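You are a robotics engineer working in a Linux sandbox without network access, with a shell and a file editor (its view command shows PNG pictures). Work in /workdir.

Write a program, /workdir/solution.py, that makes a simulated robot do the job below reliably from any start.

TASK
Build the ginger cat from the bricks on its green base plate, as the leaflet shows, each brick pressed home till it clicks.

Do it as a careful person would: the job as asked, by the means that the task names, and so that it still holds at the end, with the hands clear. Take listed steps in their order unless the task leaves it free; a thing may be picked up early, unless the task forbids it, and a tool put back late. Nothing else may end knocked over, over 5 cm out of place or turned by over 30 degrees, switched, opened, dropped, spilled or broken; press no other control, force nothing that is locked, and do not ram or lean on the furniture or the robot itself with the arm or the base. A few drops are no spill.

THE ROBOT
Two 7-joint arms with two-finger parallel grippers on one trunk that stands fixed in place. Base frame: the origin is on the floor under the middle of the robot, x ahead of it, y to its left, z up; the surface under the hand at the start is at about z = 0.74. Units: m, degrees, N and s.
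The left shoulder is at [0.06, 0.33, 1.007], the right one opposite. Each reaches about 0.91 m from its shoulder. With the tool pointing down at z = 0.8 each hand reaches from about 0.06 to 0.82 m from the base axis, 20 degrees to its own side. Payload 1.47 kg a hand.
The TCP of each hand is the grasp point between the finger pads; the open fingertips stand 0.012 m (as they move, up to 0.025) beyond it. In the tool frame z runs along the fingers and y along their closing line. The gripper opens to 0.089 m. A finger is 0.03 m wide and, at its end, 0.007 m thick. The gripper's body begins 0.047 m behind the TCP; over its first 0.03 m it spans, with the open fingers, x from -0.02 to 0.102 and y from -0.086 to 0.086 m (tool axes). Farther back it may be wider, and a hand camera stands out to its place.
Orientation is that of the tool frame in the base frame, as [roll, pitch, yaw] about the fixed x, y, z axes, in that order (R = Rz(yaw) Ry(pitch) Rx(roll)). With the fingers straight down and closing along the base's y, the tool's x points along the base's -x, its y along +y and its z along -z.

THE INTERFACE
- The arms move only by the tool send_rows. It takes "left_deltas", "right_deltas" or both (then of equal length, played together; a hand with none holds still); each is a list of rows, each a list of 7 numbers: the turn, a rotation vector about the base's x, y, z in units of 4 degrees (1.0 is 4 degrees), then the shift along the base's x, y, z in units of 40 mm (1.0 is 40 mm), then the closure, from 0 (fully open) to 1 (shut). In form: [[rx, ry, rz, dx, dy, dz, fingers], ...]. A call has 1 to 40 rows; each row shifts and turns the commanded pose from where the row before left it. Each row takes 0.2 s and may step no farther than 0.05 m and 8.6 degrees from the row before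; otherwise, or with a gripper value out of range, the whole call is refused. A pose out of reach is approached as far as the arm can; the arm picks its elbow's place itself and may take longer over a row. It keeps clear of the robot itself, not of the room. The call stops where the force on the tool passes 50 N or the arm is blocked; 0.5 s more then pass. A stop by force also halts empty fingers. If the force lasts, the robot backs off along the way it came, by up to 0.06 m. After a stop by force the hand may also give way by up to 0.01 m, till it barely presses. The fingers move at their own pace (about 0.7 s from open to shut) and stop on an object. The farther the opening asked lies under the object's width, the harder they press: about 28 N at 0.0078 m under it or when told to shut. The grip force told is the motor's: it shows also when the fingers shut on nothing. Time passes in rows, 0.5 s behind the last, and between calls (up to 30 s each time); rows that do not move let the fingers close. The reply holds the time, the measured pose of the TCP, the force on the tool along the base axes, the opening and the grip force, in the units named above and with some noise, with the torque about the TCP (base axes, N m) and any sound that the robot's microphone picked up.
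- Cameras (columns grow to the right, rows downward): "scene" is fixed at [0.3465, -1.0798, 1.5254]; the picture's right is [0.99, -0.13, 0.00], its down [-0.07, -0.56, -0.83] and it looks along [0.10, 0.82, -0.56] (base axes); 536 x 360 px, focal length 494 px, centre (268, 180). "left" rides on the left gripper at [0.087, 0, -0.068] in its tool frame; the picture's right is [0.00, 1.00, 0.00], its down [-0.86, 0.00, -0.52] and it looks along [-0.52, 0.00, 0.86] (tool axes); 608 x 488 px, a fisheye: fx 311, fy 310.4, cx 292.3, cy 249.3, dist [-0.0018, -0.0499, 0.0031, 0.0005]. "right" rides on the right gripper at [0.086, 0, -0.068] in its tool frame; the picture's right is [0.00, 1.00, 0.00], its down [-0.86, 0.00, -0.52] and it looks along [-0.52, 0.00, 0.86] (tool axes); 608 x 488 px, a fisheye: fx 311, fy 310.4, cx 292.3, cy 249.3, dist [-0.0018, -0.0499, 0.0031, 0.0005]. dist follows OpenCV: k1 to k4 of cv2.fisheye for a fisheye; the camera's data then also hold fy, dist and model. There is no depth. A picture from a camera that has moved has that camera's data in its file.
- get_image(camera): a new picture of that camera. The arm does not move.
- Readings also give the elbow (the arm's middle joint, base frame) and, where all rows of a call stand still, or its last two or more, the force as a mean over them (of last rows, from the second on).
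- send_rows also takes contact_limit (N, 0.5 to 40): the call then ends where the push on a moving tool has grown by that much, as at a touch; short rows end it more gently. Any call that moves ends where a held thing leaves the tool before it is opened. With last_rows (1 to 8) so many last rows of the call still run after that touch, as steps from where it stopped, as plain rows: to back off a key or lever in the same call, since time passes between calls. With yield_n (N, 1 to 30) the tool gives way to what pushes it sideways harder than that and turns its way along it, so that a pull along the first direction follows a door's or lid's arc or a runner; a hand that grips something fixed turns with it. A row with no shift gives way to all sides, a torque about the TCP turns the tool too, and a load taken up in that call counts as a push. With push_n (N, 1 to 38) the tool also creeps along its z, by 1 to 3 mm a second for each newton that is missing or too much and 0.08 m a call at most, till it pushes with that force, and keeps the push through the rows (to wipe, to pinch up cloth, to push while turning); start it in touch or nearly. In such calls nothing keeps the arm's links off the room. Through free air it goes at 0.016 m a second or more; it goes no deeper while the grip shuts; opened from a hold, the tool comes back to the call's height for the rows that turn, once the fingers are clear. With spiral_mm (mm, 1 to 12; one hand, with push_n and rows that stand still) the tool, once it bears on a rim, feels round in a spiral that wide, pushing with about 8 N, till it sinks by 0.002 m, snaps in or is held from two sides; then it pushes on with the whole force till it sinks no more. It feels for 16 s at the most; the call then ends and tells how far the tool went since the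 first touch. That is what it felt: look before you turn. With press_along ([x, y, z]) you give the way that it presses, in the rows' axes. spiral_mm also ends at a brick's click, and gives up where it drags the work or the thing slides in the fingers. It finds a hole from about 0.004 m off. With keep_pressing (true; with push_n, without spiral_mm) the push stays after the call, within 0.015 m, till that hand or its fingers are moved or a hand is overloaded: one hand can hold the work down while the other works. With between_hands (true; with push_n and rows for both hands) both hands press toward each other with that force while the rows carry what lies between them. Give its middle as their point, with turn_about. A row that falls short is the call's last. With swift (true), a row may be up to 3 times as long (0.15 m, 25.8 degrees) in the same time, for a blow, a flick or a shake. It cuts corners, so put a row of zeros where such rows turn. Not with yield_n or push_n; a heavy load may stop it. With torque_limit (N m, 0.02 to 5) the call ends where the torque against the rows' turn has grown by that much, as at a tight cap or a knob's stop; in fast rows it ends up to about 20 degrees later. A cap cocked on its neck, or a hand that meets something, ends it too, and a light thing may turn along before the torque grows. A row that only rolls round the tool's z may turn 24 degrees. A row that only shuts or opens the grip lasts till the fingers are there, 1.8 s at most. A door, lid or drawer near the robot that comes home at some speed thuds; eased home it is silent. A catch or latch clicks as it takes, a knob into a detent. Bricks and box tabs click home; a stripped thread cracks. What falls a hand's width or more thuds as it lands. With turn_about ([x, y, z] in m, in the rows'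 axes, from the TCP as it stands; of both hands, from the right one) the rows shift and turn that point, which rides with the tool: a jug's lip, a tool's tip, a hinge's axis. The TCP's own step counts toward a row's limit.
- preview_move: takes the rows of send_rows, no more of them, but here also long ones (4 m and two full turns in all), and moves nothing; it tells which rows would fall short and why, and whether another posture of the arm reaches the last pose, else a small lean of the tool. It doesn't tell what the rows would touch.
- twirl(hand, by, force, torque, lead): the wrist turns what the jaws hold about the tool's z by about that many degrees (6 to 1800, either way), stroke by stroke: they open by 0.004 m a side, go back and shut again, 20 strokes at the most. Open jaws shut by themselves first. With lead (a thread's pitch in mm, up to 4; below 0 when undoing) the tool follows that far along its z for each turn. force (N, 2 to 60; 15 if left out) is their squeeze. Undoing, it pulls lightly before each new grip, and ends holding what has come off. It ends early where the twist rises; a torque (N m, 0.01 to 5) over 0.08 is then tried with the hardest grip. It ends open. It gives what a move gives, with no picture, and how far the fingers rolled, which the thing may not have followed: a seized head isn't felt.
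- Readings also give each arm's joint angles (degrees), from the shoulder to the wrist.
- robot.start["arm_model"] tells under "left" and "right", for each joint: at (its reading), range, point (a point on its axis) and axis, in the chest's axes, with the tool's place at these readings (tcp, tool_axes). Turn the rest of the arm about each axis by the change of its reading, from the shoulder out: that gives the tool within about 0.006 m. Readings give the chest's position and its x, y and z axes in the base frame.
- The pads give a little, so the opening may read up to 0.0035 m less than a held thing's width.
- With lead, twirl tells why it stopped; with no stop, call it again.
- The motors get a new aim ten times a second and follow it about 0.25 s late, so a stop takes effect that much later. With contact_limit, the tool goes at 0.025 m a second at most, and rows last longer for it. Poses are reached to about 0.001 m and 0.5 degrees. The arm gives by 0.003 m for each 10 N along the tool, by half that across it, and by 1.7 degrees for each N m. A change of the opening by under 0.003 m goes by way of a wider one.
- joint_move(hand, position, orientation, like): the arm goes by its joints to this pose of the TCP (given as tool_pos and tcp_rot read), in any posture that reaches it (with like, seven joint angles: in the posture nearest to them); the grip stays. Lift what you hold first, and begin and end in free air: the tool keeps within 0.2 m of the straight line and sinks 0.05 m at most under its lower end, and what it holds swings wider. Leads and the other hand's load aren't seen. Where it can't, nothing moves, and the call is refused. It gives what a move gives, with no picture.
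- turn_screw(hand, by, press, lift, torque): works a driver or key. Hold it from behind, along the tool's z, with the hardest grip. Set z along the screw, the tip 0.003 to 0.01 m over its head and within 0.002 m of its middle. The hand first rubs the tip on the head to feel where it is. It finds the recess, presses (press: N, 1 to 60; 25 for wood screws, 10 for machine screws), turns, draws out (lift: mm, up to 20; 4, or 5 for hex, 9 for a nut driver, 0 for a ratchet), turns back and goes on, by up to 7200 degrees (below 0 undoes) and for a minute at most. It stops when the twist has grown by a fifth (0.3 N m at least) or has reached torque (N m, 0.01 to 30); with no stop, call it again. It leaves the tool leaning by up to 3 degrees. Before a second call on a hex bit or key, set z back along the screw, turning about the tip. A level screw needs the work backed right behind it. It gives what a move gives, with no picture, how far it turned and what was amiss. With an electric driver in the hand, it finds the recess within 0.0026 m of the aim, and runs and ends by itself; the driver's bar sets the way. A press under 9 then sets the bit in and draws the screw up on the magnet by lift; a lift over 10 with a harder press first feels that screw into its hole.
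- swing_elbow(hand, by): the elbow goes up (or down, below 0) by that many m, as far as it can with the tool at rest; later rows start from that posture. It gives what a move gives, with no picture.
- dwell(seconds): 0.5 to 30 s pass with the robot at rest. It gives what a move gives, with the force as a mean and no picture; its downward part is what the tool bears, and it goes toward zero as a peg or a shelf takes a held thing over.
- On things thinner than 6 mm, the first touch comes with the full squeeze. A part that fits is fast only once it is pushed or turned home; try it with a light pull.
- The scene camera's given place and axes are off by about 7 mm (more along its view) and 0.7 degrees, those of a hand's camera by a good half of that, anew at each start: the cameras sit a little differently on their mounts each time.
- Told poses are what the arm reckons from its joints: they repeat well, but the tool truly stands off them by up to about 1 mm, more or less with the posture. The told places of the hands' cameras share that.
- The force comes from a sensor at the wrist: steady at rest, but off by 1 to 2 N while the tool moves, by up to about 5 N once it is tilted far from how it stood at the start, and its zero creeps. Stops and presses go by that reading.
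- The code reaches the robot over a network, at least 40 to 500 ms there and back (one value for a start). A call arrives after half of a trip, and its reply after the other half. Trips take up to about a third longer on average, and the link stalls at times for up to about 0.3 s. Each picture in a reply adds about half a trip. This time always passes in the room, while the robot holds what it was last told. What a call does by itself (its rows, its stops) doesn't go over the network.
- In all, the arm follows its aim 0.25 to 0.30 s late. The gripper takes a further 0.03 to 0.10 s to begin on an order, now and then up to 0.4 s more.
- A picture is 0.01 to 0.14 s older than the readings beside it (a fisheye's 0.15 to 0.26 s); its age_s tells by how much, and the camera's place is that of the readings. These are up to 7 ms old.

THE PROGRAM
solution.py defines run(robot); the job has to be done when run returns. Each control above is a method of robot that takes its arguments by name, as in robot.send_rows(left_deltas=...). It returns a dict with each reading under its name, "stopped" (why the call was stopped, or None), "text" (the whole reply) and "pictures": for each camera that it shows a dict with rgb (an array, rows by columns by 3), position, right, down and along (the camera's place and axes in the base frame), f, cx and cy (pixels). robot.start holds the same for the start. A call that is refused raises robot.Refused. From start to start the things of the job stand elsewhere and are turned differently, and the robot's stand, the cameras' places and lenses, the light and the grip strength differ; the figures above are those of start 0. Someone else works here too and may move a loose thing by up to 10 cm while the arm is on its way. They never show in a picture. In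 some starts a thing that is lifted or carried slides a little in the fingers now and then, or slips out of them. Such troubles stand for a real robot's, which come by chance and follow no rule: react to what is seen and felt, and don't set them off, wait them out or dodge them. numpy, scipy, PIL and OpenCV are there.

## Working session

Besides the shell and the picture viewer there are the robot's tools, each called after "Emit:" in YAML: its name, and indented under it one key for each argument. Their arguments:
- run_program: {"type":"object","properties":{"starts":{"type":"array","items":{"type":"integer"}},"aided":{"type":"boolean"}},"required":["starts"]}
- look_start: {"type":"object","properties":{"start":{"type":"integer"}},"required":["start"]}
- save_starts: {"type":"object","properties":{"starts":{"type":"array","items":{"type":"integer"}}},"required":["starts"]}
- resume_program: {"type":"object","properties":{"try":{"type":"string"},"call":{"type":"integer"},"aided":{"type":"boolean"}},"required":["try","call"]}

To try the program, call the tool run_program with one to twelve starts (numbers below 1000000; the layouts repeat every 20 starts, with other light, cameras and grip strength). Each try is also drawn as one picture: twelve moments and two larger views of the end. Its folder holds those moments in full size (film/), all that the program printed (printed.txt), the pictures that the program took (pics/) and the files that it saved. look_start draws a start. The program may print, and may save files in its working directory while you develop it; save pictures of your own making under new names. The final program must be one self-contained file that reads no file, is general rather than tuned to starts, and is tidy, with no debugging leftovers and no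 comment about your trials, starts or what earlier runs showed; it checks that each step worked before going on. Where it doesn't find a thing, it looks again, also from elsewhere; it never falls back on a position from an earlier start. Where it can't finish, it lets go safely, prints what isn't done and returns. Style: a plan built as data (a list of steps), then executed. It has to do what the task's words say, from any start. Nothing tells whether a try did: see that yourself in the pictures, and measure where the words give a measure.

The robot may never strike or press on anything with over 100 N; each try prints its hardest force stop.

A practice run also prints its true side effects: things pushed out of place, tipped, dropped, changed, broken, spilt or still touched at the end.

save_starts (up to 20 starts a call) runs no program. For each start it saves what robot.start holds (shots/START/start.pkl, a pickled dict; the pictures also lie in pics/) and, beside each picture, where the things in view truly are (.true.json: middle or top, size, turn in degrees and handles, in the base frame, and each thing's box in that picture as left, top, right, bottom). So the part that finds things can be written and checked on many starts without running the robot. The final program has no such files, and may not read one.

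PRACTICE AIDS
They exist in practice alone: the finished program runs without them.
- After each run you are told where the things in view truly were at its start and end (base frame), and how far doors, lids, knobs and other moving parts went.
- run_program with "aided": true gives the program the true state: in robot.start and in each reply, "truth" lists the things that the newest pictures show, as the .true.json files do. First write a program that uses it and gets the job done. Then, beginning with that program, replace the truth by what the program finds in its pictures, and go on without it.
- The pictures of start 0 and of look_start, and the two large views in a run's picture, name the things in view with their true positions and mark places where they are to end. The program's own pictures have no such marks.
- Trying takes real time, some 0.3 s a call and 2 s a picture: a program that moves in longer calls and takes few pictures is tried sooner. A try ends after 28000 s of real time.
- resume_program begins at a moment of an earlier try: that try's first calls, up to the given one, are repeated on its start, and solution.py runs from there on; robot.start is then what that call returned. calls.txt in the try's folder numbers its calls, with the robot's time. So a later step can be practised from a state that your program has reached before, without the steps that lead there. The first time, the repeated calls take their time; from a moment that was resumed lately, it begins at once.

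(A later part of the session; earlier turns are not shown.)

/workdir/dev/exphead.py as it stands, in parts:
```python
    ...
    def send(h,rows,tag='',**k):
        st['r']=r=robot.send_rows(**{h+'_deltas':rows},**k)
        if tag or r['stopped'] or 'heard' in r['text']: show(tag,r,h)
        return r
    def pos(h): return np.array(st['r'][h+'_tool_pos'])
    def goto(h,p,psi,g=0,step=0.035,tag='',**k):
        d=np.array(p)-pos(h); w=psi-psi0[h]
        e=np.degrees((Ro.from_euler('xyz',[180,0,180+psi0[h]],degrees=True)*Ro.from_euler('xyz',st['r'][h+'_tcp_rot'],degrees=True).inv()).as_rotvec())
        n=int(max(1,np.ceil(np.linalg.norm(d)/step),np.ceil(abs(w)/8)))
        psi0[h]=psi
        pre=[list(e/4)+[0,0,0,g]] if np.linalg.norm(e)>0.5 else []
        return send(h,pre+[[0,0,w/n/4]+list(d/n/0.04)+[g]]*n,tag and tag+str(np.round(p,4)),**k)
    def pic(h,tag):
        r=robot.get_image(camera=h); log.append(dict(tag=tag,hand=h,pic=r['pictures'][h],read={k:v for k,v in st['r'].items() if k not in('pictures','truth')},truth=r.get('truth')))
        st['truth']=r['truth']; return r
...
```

```bash
cd /workdir; cat runs/006_start9/printed.txt | sed -E "s/stopped in row//; s/\(right hand\): the force on the tool changed//; s/, / /g" | cut -c1-200 | grep -v ^open
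```

```text
===== white two-by-two brick 0 0 0
close [0.2834 -0.2224 0.7711] [-179.8 0.1 97.2] F [0.0 0.2 -0.1] [-0.04 0.01 -0.01] o 0.0316 27.8 []
   truth [([0.284 -0.222 0.752] 97.0 0)]
   truth [([0.284 -0.221 0.82] 97.0 0)]
near[ 0.4877 -0.0579  0.7845] [0.487 -0.0583 0.7847] [-179.8 0.0 92.2] F [-0.2 0.1 0.0] [-0.01 -0.03 -0.01] o 0.0316 28.0 []
   truth [([0.487 -0.057 0.765] 92.0 0) ([0.454 -0.011 0.745] -88.0 0)]
step [0.4872 -0.058 0.7835] [-179.8 -0.1 92.2] F [0.2 0.3 -0.5] [-0.05 0.02 -0.01] o 0.0316 27.7 []
step [0.4872 -0.0581 0.7823] [-179.8 -0.1 92.2] F [-0.2 -0.1 -0.2] [0.0 -0.03 -0.01] o 0.0316 28.1 []
step [0.4872 -0.058 0.7812] [-179.8 0.0 92.2] F [-0.1 0.1 0.1] [-0.05 0.02 0.0] o 0.0316 28.0 []
step [0.4873 -0.0579 0.7809] [-179.8 -0.1 92.2] F [-0.4 -0.3 1.7] [-0.02 0.0 0.0] o 0.0316 27.5 []
step [0.4873 -0.0579 0.7809] [-179.8 -0.1 92.2] F [-0.5 -0.5 2.6] [-0.01 0.05 0.0] o 0.0316 27.5 []
step [0.4875 -0.0579 0.7807] [-179.8 -0.1 92.2] F [-1.2 -0.8 4.5] [-0.03 0.03 0.0] o 0.0316 27.3 []
step [0.4878 -0.0577 0.7807] [-179.8 -0.1 92.2] F [-1.5 -1.0 6.2] [-0.03 0.07 0.0] o 0.0316 27.6 []
step [0.4879 -0.0576 0.7806] [-179.9 -0.1 92.2] F [-1.4 -1.6 7.6] [-0.03 0.01 0.0] o 0.0316 28.1 []
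step [0.488 -0.0575 0.7804] [-179.9 -0.1 92.2] F [-2.2 -2.2 9.7] [-0.03 0.04 0.01] o 0.0316 27.6 []
step [0.4881 -0.0575 0.7802] [-179.9 -0.2 92.2] F [-2.4 -1.2 11.2] [-0.04 0.11 0.01] o 0.0316 27.9 []
step [0.4882 -0.0574 0.778] [-179.9 -0.2 92.2] F [-1.8 -0.7 9.7] [-0.01 0.09 0.01] o 0.0316 28.1 []
step [0.4883 -0.0574 0.7776] [-179.9 -0.2 92.2] F [-2.4 -0.8 10.8] [-0.07 0.07 0.0] o 0.0316 27.5 ['heard: click']
step [0.4883 -0.0573 0.7776] [-179.9 -0.2 92.2] F [-2.8 -1.3 11.6] [-0.02 0.06 0.0] o 0.0316 28.5 []
step [0.4884 -0.0573 0.7776] [-179.9 -0.2 92.2] F [-3.5 -1.7 13.8] [-0.06 0.12 0.0] o 0.0316 28.2 []
press [0.4901 -0.0562 0.7753] [-179.9 -0.4 92.2] F [-0.2 0.0 1.4] [-0.08 -0.02 -0.01] o 0.0316 27.8 [' 14  by as mu']
seat 0.7775
   truth [([0.49 -0.055 0.758] 92.0 0) ([0.456 -0.009 0.745] -88.0 0)]
relax [0.4912 -0.056 0.783] [179.9 -0.5 92.2] F [-0.1 -0.1 -0.6] [-0.01 -0.02 -0.01] o 0.0316 28.4 []
   truth [([0.491 -0.056 0.758] 92.0 0) ([0.458 -0.009 0.745] -88.0 0)]
===== white two-by-two brick 1 0 0
close [0.5978 -0.1689 0.7716] [-179.9 -0.1 49.1] F [-0.2 0.0 0.2] [0.0 -0.02 0.0] o 0.032 27.7 []
   truth [([0.598 -0.168 0.752] 50.0 0)]
   truth [([0.597 -0.169 0.82] 50.0 0)]
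near[ 0.4277 -0.0591  0.785 ] [0.4279 -0.0593 0.7854] [-179.7 0.1 91.8] F [-0.2 0.0 -0.2] [0.0 -0.02 0.0] o 0.0316 27.9 []
   truth [([0.428 -0.059 0.766] 92.0 0) ([0.458 -0.009 0.745] -88.0 0)]
press [0.4305 -0.0569 0.7775] [-180.0 -0.4 91.8] F [-6.1 -5.1 28.8] [-0.09 0.23 0.05] o 0.0316 27.9 ['heard: click']
seat 0.7779999999999999
   truth [([0.431 -0.056 0.758] 92.0 0) ([0.461 -0.007 0.745] -88.0 0)]
relax [0.4306 -0.0569 0.7776] [-180.0 -0.4 91.8] F [0.9 0.3 9.7] [0.02 0.09 0.03] o 0.0316 27.7 []
   truth [([0.431 -0.056 0.758] 92.0 0) ([0.461 -0.007 0.745] -88.0 0)]
===== orange two-by-two brick 0 1.5 0
close [0.3047 -0.0249 0.771] [-179.7 0.1 94.0] F [-0.1 0.0 0.3] [-0.01 -0.01 0.0] o 0.0316 28.0 []
   truth [([0.305 -0.025 0.752] 94.0 0)]
   truth [([0.305 -0.025 0.822] 94.0 0)]
near[ 0.495  -0.0218  0.7844] [0.495 -0.0222 0.7841] [180.0 0.2 92.0] F [0.0 0.0 0.1] [0.01 0.0 -0.01] o 0.0316 27.6 []
   truth [([0.495 -0.022 0.765] 92.0 0) ([0.461 -0.007 0.745] -88.0 0)]
press [0.4992 -0.0199 0.7794] [179.8 -0.5 92.1] F [-7.4 -4.3 30.4] [-0.16 0.31 0.02] o 0.0316 28.2 []
seat 0.7774
   truth [([0.499 -0.02 0.762] 92.0 0) ([0.465 -0.005 0.745] -88.0 0)]
relax [0.4992 -0.0198 0.7794] [179.8 -0.5 92.1] F [0.4 0.6 15.0] [-0.02 0.18 -0.01] o 0.0316 27.5 []
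   truth [([0.499 -0.02 0.762] 91.0 0) ([0.464 -0.005 0.745] -88.0 0)]
===== orange two-by-two brick 2 0 0
close [0.4791 -0.1914 0.7711] [-179.9 0.1 117.1] F [0.1 0.0 -0.1] [0.0 0.02 -0.01] o 0.0 22.4 []
   truth [([0.474 -0.248 0.752] -66.0 0)]
   truth [([0.474 -0.248 0.752] -66.0 0)]
near[ 0.4326 -0.0241  0.7845] [0.433 -0.0234 0.7897] [179.9 0.3 91.8] F [-2.2 -1.0 10.4] [-0.23 0.1 -0.05] o 0.0 21.9 []
   truth [([0.474 -0.248 0.752] -66.0 0) ([0.465 -0.005 0.745] -88.0 0)]
step [0.433 -0.0233 0.7897] [179.9 0.3 91.8] F [-3.2 -1.4 13.5] [-0.28 0.11 -0.06] o 0.0 22.4 []
step [0.4331 -0.0233 0.7896] [179.9 0.4 91.7] F [-4.2 -2.0 15.8] [-0.31 0.12 -0.07] o 0.0 22.6 []
step [0.4333 -0.0232 0.7896] [179.9 0.4 91.7] F [-4.9 -2.8 17.8] [-0.31 0.13 -0.07] o 0.0 22.3 []
step [0.4338 -0.0229 0.7895] [179.9 0.5 91.7] F [-5.4 -2.9 20.2] [-0.38 0.13 -0.08] o 0.0 21.8 []
step [0.4342 -0.0226 0.7894] [179.9 0.5 91.7] F [-5.8 -3.3 22.4] [-0.42 0.17 -0.09] o 0.0 22.0 []
step [0.4345 -0.0225 0.7894] [179.8 0.5 91.6] F [-5.5 -3.8 24.2] [-0.47 0.17 -0.08] o 0.0 22.3 []
step [0.4346 -0.0224 0.7894] [179.8 0.6 91.6] F [-6.4 -4.3 26.3] [-0.54 0.17 -0.1] o 0.0 22.1 []
step [0.4347 -0.0223 0.7894] [179.8 0.5 91.6] F [-6.7 -3.3 28.0] [-0.55 0.22 -0.13] o 0.0 22.2 []
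step [0.4348 -0.0222 0.7894] [179.8 0.5 91.6] F [-7.7 -3.8 29.9] [-0.59 0.2 -0.12] o 0.0 22.2 []
step [0.435 -0.0221 0.7893] [179.8 0.6 91.6] F [-8.3 -4.5 32.2] [-0.6 0.23 -0.13] o 0.0 22.0 []
press [0.4349 -0.0222 0.7896] [179.7 0.6 91.5] F [-0.7 -0.4 3.0] [-0.1 0.06 -0.02] o 0.0 22.8 [' 4  by as muc']
seat 0.7775
   truth [([0.474 -0.248 0.752] -66.0 0) ([0.467 -0.004 0.745] -88.0 0)]
relax [0.4358 -0.0218 0.7972] [179.7 0.6 91.5] F [0.4 0.1 -0.3] [-0.01 0.07 -0.01] o 0.0 22.4 []
   truth [([0.474 -0.248 0.752] -66.0 0) ([0.467 -0.004 0.745] -88.0 0)]
===== orange two-by-two brick 0 2.5 0
close [0.4717 -0.1103 0.7716] [179.9 0.0 70.1] F [0.3 0.2 -0.2] [-0.02 0.04 -0.01] o 0.0316 27.0 []
   truth [([0.472 -0.11 0.752] 70.0 0)]
   truth [([0.472 -0.11 0.819] 70.0 0)]
near[0.5009 0.0132 0.785 ] [0.4997 0.0143 0.785] [-179.9 -0.1 92.0] F [0.1 0.2 0.1] [-0.03 0.01 0.0] o 0.0316 27.7 []
   truth [([0.5 0.015 0.765] 92.0 0) ([0.467 -0.004 0.745] -88.0 0)]
press [0.5038 0.0166 0.7823] [179.3 -0.7 91.9] F [-7.5 -5.0 31.7] [-0.12 0.1 -0.03] o 0.0316 27.8 []
seat 0.7779999999999999
   truth [([0.504 0.017 0.762] 92.0 0) ([0.469 -0.003 0.745] -88.0 0)]
relax [0.5037 0.0166 0.7824] [179.2 -0.8 91.9] F [-1.7 -1.4 17.0] [0.05 -0.14 0.0] o 0.0316 27.8 []
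   truth [([0.504 0.017 0.762] 92.0 1) ([0.469 -0.003 0.745] -88.0 0)]
===== brown two-by-two brick 0 0 4
close [0.4075 -0.241 0.7712] [179.9 0.1 106.4] F [0.1 0.2 0.0] [-0.03 0.03 -0.01] o 0.0316 28.1 []
   truth [([0.408 -0.241 0.752] 16.0 0)]
   truth [([0.407 -0.241 0.82] 16.0 0)]
near[0.4365 0.0119 0.7846] [0.4361 0.0117 0.7845] [-179.8 0.0 96.4] F [0.1 0.1 -0.1] [-0.02 0.02 -0.01] o 0.0316 27.7 []
   truth [([0.436 0.011 0.765] 6.0 0) ([0.469 -0.003 0.745] -88.0 0)]
press [0.4394 0.0145 0.7795] [-180.0 -0.6 96.0] F [-7.7 -4.8 31.2] [-0.1 0.28 -0.15] o 0.0316 27.4 []
seat 0.7776
   truth [([0.44 0.014 0.762] 6.0 1) ([0.472 0.0 0.745] -88.0 0)]
relax [0.4394 0.0146 0.7795] [179.8 -0.6 96.0] F [-1.8 -0.3 15.1] [0.05 0.11 -0.15] o 0.0316 27.6 []
   truth [([0.44 0.014 0.762] 4.0 1) ([0.473 0.001 0.745] -86.0 0)]
===== orange two-by-two brick 3 0 0
close [0.5886 -0.3545 0.7713] [-179.8 -0.1 124.0] F [0.2 0.1 0.2] [-0.01 0.04 -0.01] o 0.0316 27.8 []
   truth [([0.589 -0.355 0.752] -56.0 0)]
   truth [([0.589 -0.355 0.821] -56.0 0)]
near[0.5018 0.0481 0.7847] [0.5015 0.0458 0.7812] [179.9 -0.2 94.2] F [-1.2 0.1 5.7] [-0.08 -0.04 -0.03] o 0.0316 27.6 []
   truth [([0.501 0.046 0.762] -86.0 0) ([0.472 -0.021 0.745] -89.0 0)]
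press [0.504 0.0479 0.7781] [179.6 0.0 93.8] F [-0.4 -0.4 0.9] [-0.01 -0.01 -0.02] o 0.0316 27.8 [' 21  by as mu']
seat 0.7777
   truth [([0.504 0.048 0.761] -86.0 6) ([0.476 -0.019 0.745] -86.0 0)]
relax [0.5049 0.0483 0.786] [179.6 0.0 93.9] F [0.0 0.0 -0.3] [0.0 0.01 -0.02] o 0.0316 28.5 []
   truth [([0.504 0.053 0.757] -87.0 22) ([0.477 -0.019 0.745] -86.0 0)]
===== red two-by-two building plate 0 0 0
close [0.5716 -0.047 0.7657] [179.7 0.1 74.0] F [0.2 0.2 0.2] [-0.03 0.02 0.0] o 0.0316 28.0 []
   truth [([0.572 -0.047 0.745] -16.0 0)]
   truth [([0.572 -0.047 0.825] -16.0 0)]
near[ 0.5123 -0.0647  0.7983] [0.512 -0.0647 0.7976] [180.0 -0.2 93.7] F [0.4 0.0 -0.2] [0.0 0.05 -0.01] o 0.0316 27.9 []
   truth [([0.512 -0.064 0.777] 4.0 0) ([0.477 -0.019 0.745] -86.0 0)]
press [0.5149 -0.0631 0.7908] [179.8 -0.6 93.8] F [-7.0 -4.5 28.0] [0.01 0.24 0.03] o 0.0316 28.0 ['heard: click']
seat 0.7913
   truth [([0.515 -0.063 0.771] 4.0 0) ([0.48 -0.017 0.745] -86.0 0)]
relax [0.5149 -0.0631 0.7909] [179.7 -0.6 93.8] F [0.1 -1.0 11.6] [0.09 0.08 0.02] o 0.0316 28.3 []
   truth [([0.515 -0.063 0.771] 4.0 0) ([0.48 -0.017 0.745] -86.0 0)]
```

```bash
cd /workdir
python3 -c "
import pickle,cv2,numpy as np
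L=pickle.load(open('runs/005_start9/log.pkl','rb'))
D={l['tag']:l['pic']['rgb'] for l in L}
I=[cv2.resize(D[k][90:440,120:470],None,fx=2,fy=2,interpolation=cv2.INTER_CUBIC) for k in ('pick2','hover1','near1','hover3','hover5','hover15')]
cv2.imwrite('m.png',np.vstack([np.hstack(I[:3]),np.hstack(I[3:])])[...,::-1])
"
```

```text
(no output)
```

View /workdir/m.png

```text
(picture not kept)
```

```bash
cd /workdir
python3 -c "
import json,numpy as np
for i in range(20):
    T={}
    for c in ['scene','left','right']:
        for t in json.load(open(f'shots/{i}/pics/000_{c}.true.json'))['things']: T[(t['name'],tuple(t['centre']))]=t
    T=list(T.values()); P=np.array([t['centre'][:2] for t in T]); k=[j for j,t in enumerate(T) if 'base' in t['name']][0]
    dl=np.linalg.norm(P-[.06,.33],axis=1);dr=np.linalg.norm(P-[.06,-.33],axis=1);m=np.minimum(dl,dr)
    D=np.linalg.norm(P[:,None]-P,axis=2)+np.eye(len(P))
    ok=((dl<.69)&(dl[k]<.63))|((dr<.69)&(dr[k]<.63))
    print(i,'plate L %.2f R %.2f'%(dl[k],dr[k]),'far',np.sort(m)[-2:].round(3),T[m.argmax()]['name'],'near %.2f'%m.min(),'gap %.3f'%D.min(),'relay',(~ok).sum())
"
cp dev/exphead.py solution.py; cat >> solution.py <<'E'
    h='right'; data=[]
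    def show(*a): pass
    for x,y,psi in [(0.5,-0.45,-90),(0.7,-0.5,-60),(0.3,-0.42,-120),(0.39,0.09,-40),(0.53,-0.27,-170)]:
        goto(h,[x,y,0.83],psi,1); goto(h,[x,y,0.77],psi,1)
        goto(h,[x,y,0.75],psi,1,0.001,contact_limit=2)
        seq=[st['r']]; D=[(0,0,-3),(0,0,-3),(-1.5,0,0),(-1.5,0,-2),(0,1.5,0),(0,-3,-2),(0,1.5,0),(-1,0,-2),(2,0,3),(1,0,3),(1,0,3)]
        for d in D: seq.append(send(h,[[0,0,0,*(np.array(d)/40),1]]))
        data.append((D,[{k:v for k,v in r.items() if k.startswith(h)} for r in seq]))
        goto(h,[x,y,0.775],psi,1); r0=goto(h,[x,y,0.767],psi,1)
        r=send(h,[[0]*6+[1]]*3,push_n=18)
        print(np.round(pos(h)-r0[h+'_tool_pos'],4),r[h+'_contact_force'],round(r['clock']-r0['clock'],1))
        goto(h,[x,y,0.83],psi,1); print('  ',np.round(pos(h)-[x,y,0.83],4))
    r=robot.preview_move(right_deltas=[[0,0,0,8,0,0,1]]); print(r)
    r=robot.preview_move(right_deltas=[[0,0,5,0,0,0,1],[0,0,60,0,0,0,1]]); print(r['text'])
    r=robot.preview_move(right_deltas=[[0,0,5,0,0,0,1]]); print({k:v for k,v in r.items() if k!='truth'})
    pickle.dump((data,robot.start['arm_model']),open('stiff.pkl','wb'))
E
sed -i 's/0,0,0,8,0,0,1\]\]); print(r)/0,0,0,8,0,0,1]]); print(r["text"])/' solution.py
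```

```text
0 plate L 0.51 R 0.61 far [0.67  0.715] light green one-by-two brick near 0.28 gap 0.069 relay 1
1 plate L 0.65 R 0.57 far [0.674 0.722] light green one-by-two brick near 0.37 gap 0.055 relay 4
2 plate L 0.53 R 0.47 far [0.584 0.637] brown two-by-two brick near 0.24 gap 0.068 relay 0
3 plate L 0.52 R 0.48 far [0.612 0.676] red two-by-two building plate near 0.30 gap 0.057 relay 0
4 plate L 0.57 R 0.52 far [0.473 0.515] green base plate near 0.26 gap 0.062 relay 0
5 plate L 0.70 R 0.68 far [0.677 0.682] green base plate near 0.32 gap 0.066 relay 16
6 plate L 0.61 R 0.63 far [0.615 0.615] orange two-by-six brick near 0.31 gap 0.065 relay 0
7 plate L 0.62 R 0.53 far [0.606 0.66 ] orange two-by-two brick near 0.30 gap 0.060 relay 0
8 plate L 0.51 R 0.41 far [0.591 0.651] orange two-by-two brick near 0.23 gap 0.077 relay 0
9 plate L 0.52 R 0.51 far [0.588 0.639] orange two-by-two brick near 0.25 gap 0.082 relay 0
10 plate L 0.45 R 0.53 far [0.689 0.703] orange two-by-six brick near 0.37 gap 0.086 relay 1
11 plate L 0.87 R 0.62 far [0.659 0.71 ] brown two-by-two brick near 0.40 gap 0.059 relay 3
12 plate L 0.72 R 0.46 far [0.51  0.578] light green one-by-two brick near 0.22 gap 0.053 relay 0
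13 plate L 0.85 R 0.55 far [0.605 0.617] red two-by-two building plate near 0.38 gap 0.077 relay 3
14 plate L 0.56 R 0.68 far [0.674 0.676] orange two-by-two brick near 0.30 gap 0.056 relay 1
15 plate L 0.65 R 0.52 far [0.635 0.639] orange two-by-two brick near 0.29 gap 0.072 relay 3
16 plate L 0.55 R 0.41 far [0.58  0.582] white two-by-two brick near 0.29 gap 0.058 relay 0
17 plate L 0.51 R 0.45 far [0.582 0.605] orange two-by-two brick near 0.19 gap 0.064 relay 0
18 plate L 0.74 R 0.56 far [0.558 0.597] orange two-by-six brick near 0.30 gap 0.069 relay 2
19 plate L 0.55 R 0.57 far [0.668 0.672] white two-by-two brick near 0.34 gap 0.062 relay 0
```

Emit:
run_program:
  starts: [9]
  aided: true

```text
start 9: the program ran to its end; ended at 101 s after 95 calls; force stops 0; side effects: none; picture: runs/007_start9/film.png
truly, at the start (base frame, m): green base plate middle [0.454, -0.011, 0.745], turned -88.0 degrees; white two-by-two brick middle [0.284, -0.222, 0.752], turned 97.0 degrees; white two-by-two brick middle [0.597, -0.169, 0.752], turned 49.0 degrees; orange two-by-two brick middle [0.305, -0.025, 0.752], turned 94.0 degrees; orange two-by-two brick middle [0.479, -0.192, 0.752], turned -63.0 degrees; orange two-by-six brick middle [0.474, 0.318, 0.752], turned 157.0 degrees; orange two-by-two brick middle [0.472, -0.11, 0.752], turned 70.0 degrees; brown two-by-two brick middle [0.407, -0.241, 0.752], turned 16.0 degrees; white two-by-two brick middle [0.617, 0.142, 0.752], turned 160.0 degrees; orange two-by-two brick middle [0.589, -0.355, 0.752], turned -56.0 degrees; red two-by-two building plate middle [0.572, -0.047, 0.745], turned -16.0 degrees; brown two-by-two brick middle [0.593, 0.239, 0.752], turned -112.0 degrees; white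 two-by-four brick middle [0.459, 0.164, 0.752], turned -41.0 degrees; light green one-by-two brick middle [0.538, 0.032, 0.752], turned -17.0 degrees; orange two-by-two brick middle [0.637, 0.056, 0.752], turned -39.0 degrees; light green one-by-two brick middle [0.315, 0.249, 0.752], turned 58.0 degrees
truly, at the end (base frame, m): green base plate middle [0.454, -0.011, 0.745], turned -88.0 degrees; white two-by-two brick middle [0.284, -0.222, 0.752], turned 97.0 degrees; white two-by-two brick middle [0.597, -0.169, 0.752], turned 49.0 degrees; orange two-by-two brick middle [0.305, -0.025, 0.752], turned 94.0 degrees; orange two-by-two brick middle [0.479, -0.192, 0.752], turned -63.0 degrees; orange two-by-six brick middle [0.474, 0.318, 0.752], turned 157.0 degrees; orange two-by-two brick middle [0.472, -0.11, 0.752], turned 70.0 degrees; brown two-by-two brick middle [0.407, -0.241, 0.752], turned 16.0 degrees; white two-by-two brick middle [0.617, 0.142, 0.752], turned 160.0 degrees; orange two-by-two brick middle [0.589, -0.355, 0.752], turned -56.0 degrees; red two-by-two building plate middle [0.572, -0.047, 0.745], turned -16.0 degrees; brown two-by-two brick middle [0.593, 0.239, 0.752], turned -112.0 degrees; white two-by-four brick middle [0.459, 0.164, 0.752], turned -41.0 degrees; light green one-by-two brick middle [0.538, 0.032, 0.752], turned -17.0 degrees; orange two-by-two brick middle [0.637, 0.056, 0.752], turned -39.0 degrees; light green one-by-two brick middle [0.315, 0.249, 0.752], turned 58.0 degrees
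[ 0.0001 -0.0001 -0.0032] [-9.3, 0.9, 22.9] 1.2
   [-0.0002 -0.0006 -0.0091]
[ 0.0009 -0.0005 -0.0033] [-9.3, 1.5, 16.9] 1.2
   [-0.001   0.0003 -0.0116]
[-0.0001  0.0001 -0.0033] [-9.4, 2.3, 25.5] 1.2
   [-0.0005  0.0005 -0.0067]
[ 0.0004  0.0006 -0.0032] [-6.9, -6.9, 20.9] 1.2
   [-0.0013 -0.0003 -0.0098]
[-0.0001 -0.0004 -0.0029] [-9.5, 1.7, 20.8] 1.1
   [-0.0002  0.0004 -0.0094]
right hand would fall short: row 1 (row 1: the arm is stretched; short by 0.071 m and 0.0 degrees; no clear posture reaches the last pose from here; it does with the tool turned by [5.0, -30.0, 0.0] degrees about the base axes)
right hand would fall short: row 2 (row 2: joint 3, 7 at its end (1 is at the shoulder); short by 0.002 m and 87.0 degrees; another posture of the arm reaches the last pose)
{'stopped': None, 'text': 'every row is in reach', 'every row is in reach': '', 'pictures': {}}
```

```bash
cd /workdir; cat > dev/stiff.py <<'E'
import pickle,numpy as np
from scipy.spatial.transform import Rotation as Ro
from scipy.optimize import nnls
data,M=pickle.load(open('runs/007_start9/stiff.pkl','rb'));m=M['right']
def fk(q):
    R=np.eye(3);t=np.zeros(3);A=[];P=[]
    for a,p,q0,qq in zip(m['axis'],m['point'],m['at'],q):
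        a=R@a;p=R@p+t;A.append(a);P.append(p)
        S=Ro.from_rotvec(a*np.radians(qq-q0)).as_matrix();R=S@R;t=S@(t-p)+p
    return np.array(A),np.array(P),R@m['tcp']+t
X=[];Y=[]
for D,seq in data:
    A,P,t=fk(seq[0]['right_joint angles']);J=np.cross(A,t-P)
    cmd=np.cumsum([(0,0,0)]+D,0);pos=np.array([s['right_tool_pos'] for s in seq])*1000;F=np.array([s['right_contact_force'] for s in seq])
    de=pos-pos[0]-cmd
    print(t+[0,0,1.007],seq[0]['right_joint angles'])
    if len(X)<2: print(np.c_[cmd,de,F].round(1))
    de-=de.mean(0);F=F-F.mean(0)
    X.append(np.stack([np.outer(F@j,j).ravel() for j in J]+[F.ravel()],1));Y.append(de.ravel())
X=np.vstack(X);Y=np.concatenate(Y);c,r=nnls(X,Y);print(c.round(3),(X@c-Y).std())
G=np.array([[1,1,0,0,0,0,0,0],[0,0,1,1,0,0,0,0],[0,0,0,0,1,1,1,0]]).T;c,r=nnls(X@G,Y);print(c,(X@G@c-Y).std())
E
python3 dev/stiff.py
cp dev/exphead.py solution.py; sed -i "s/^    goto('left',\*park.*//" solution.py; cat >> solution.py <<'E'
    def show(*a): pass
    S={'left':np.array([.06,.33]),'right':np.array([.06,-.33])}
    goto('left',[0.35,0.45,1.0],90)
    for h,s in (('right',-1),('left',1)):
        for y in (-0.03,0.17,0.37):
            goto(h,[0.47,s*y,0.94],s*90); pic(h,'survey')
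        mine=[(i,t) for i,t in enumerate(T) if i and t['centre'][1]*s>0 and t['centre'][0]<0.62]
        for i,t in mine[::2][:3]:
            x,y,_=t['centre']; sym=90 if 'two-by-two' in t['name'] else 180
            yaw=t['yaw']+(90 if 'one-by' in t['name'] else 0); mid=s*75
            goto(h,[x,y,0.82],mid+(yaw-mid+sym/2)%sym-sym/2,0.35); pic(h,'pick%d'%i)
        goto(h,[0.35,s*0.45,1.0],s*90)
    pickle.dump(log,open('log.pkl','wb'))
E
```

```text
[ 0.49968858 -0.44976993  0.76404039] [-67.4, 29.7, 51.2, 129.4, -39.1, 37.8, -77.5]
[[  0.    0.    0.    0.    0.    0.   -0.2   0.4   0.2]
 [  0.    0.   -3.    0.1   0.    2.9  -3.1   0.7   7.4]
 [  0.    0.   -6.    0.1   0.    5.9  -6.4   0.8  15.2]
 [ -1.5   0.   -6.    1.5   0.    5.9  -2.8   0.8  13.3]
 [ -3.    0.   -8.    2.9   0.    7.9  -2.8   1.2  17.2]
 [ -3.    1.5  -8.    2.9  -1.5   7.9  -2.8  -0.3  16.9]
 [ -3.   -1.5 -10.    3.    1.5   9.9  -4.9   2.6  22.2]
 [ -3.    0.  -10.    3.    0.    9.9  -4.9   1.4  22.2]
 [ -4.    0.  -12.    3.9   0.   11.9  -4.9   1.5  26.1]
 [ -2.    0.   -9.    2.    0.    8.9  -5.2   1.   20.7]
 [ -1.    0.   -6.    1.1   0.    5.9  -4.3   0.6  14. ]
 [  0.    0.   -3.    0.1   0.    2.9  -2.8   0.1   7.5]]
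[ 0.70001668 -0.50091825  0.76501766] [-42.3, 61.8, 44.8, 71.3, -43.8, 63.9, -114.3]
[[  0.    0.    0.    0.    0.    0.    0.    0.2   0.2]
 [  0.    0.   -3.    0.2   0.    3.   -2.2   0.4   4.6]
 [  0.    0.   -6.    0.2   0.    6.   -5.2   0.7   9.4]
 [ -1.5   0.   -6.    1.7   0.    6.   -2.9   0.5   8.7]
 [ -3.    0.   -8.    3.1  -0.1   8.    0.2   0.    9.8]
 [ -3.    1.5  -8.    3.   -1.6   8.    0.3  -0.7   9.9]
 [ -3.   -1.5 -10.    3.1   1.4  10.   -2.    1.4  12.9]
 [ -3.    0.  -10.    3.1  -0.1  10.   -1.7   0.4  12.7]
 [ -4.    0.  -12.    4.   -0.1  12.   -1.4   0.2  15.2]
 [ -2.    0.   -9.    2.1  -0.1   9.   -3.    0.8  12.6]
 [ -1.    0.   -6.    1.2   0.    6.   -2.5   0.8   8.8]
 [  0.    0.   -3.    0.3   0.    3.   -2.9   0.6   5.1]]
[ 0.30082768 -0.4203497   0.76440743] [-63.7, -17.6, 53.4, 170.1, 35.7, 24.8, -105.0]
[0.3889071  0.09027135 0.764213  ] [-84.9, -41.2, 132.7, 110.9, 41.7, 46.9, -115.4]
[ 0.53031176 -0.27048067  0.76399074] [-108.5, -49.0, 112.2, 122.9, 60.5, 53.5, -43.1]
[0.00000000e+00 8.99000000e-01 1.66100000e+00 1.60700000e+00
 4.02000000e-01 0.00000000e+00 5.97558823e+06 2.39000000e-01] 0.28676118509958537
[1.66307295 1.96562691 0.        ] 0.9212376918168862
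```

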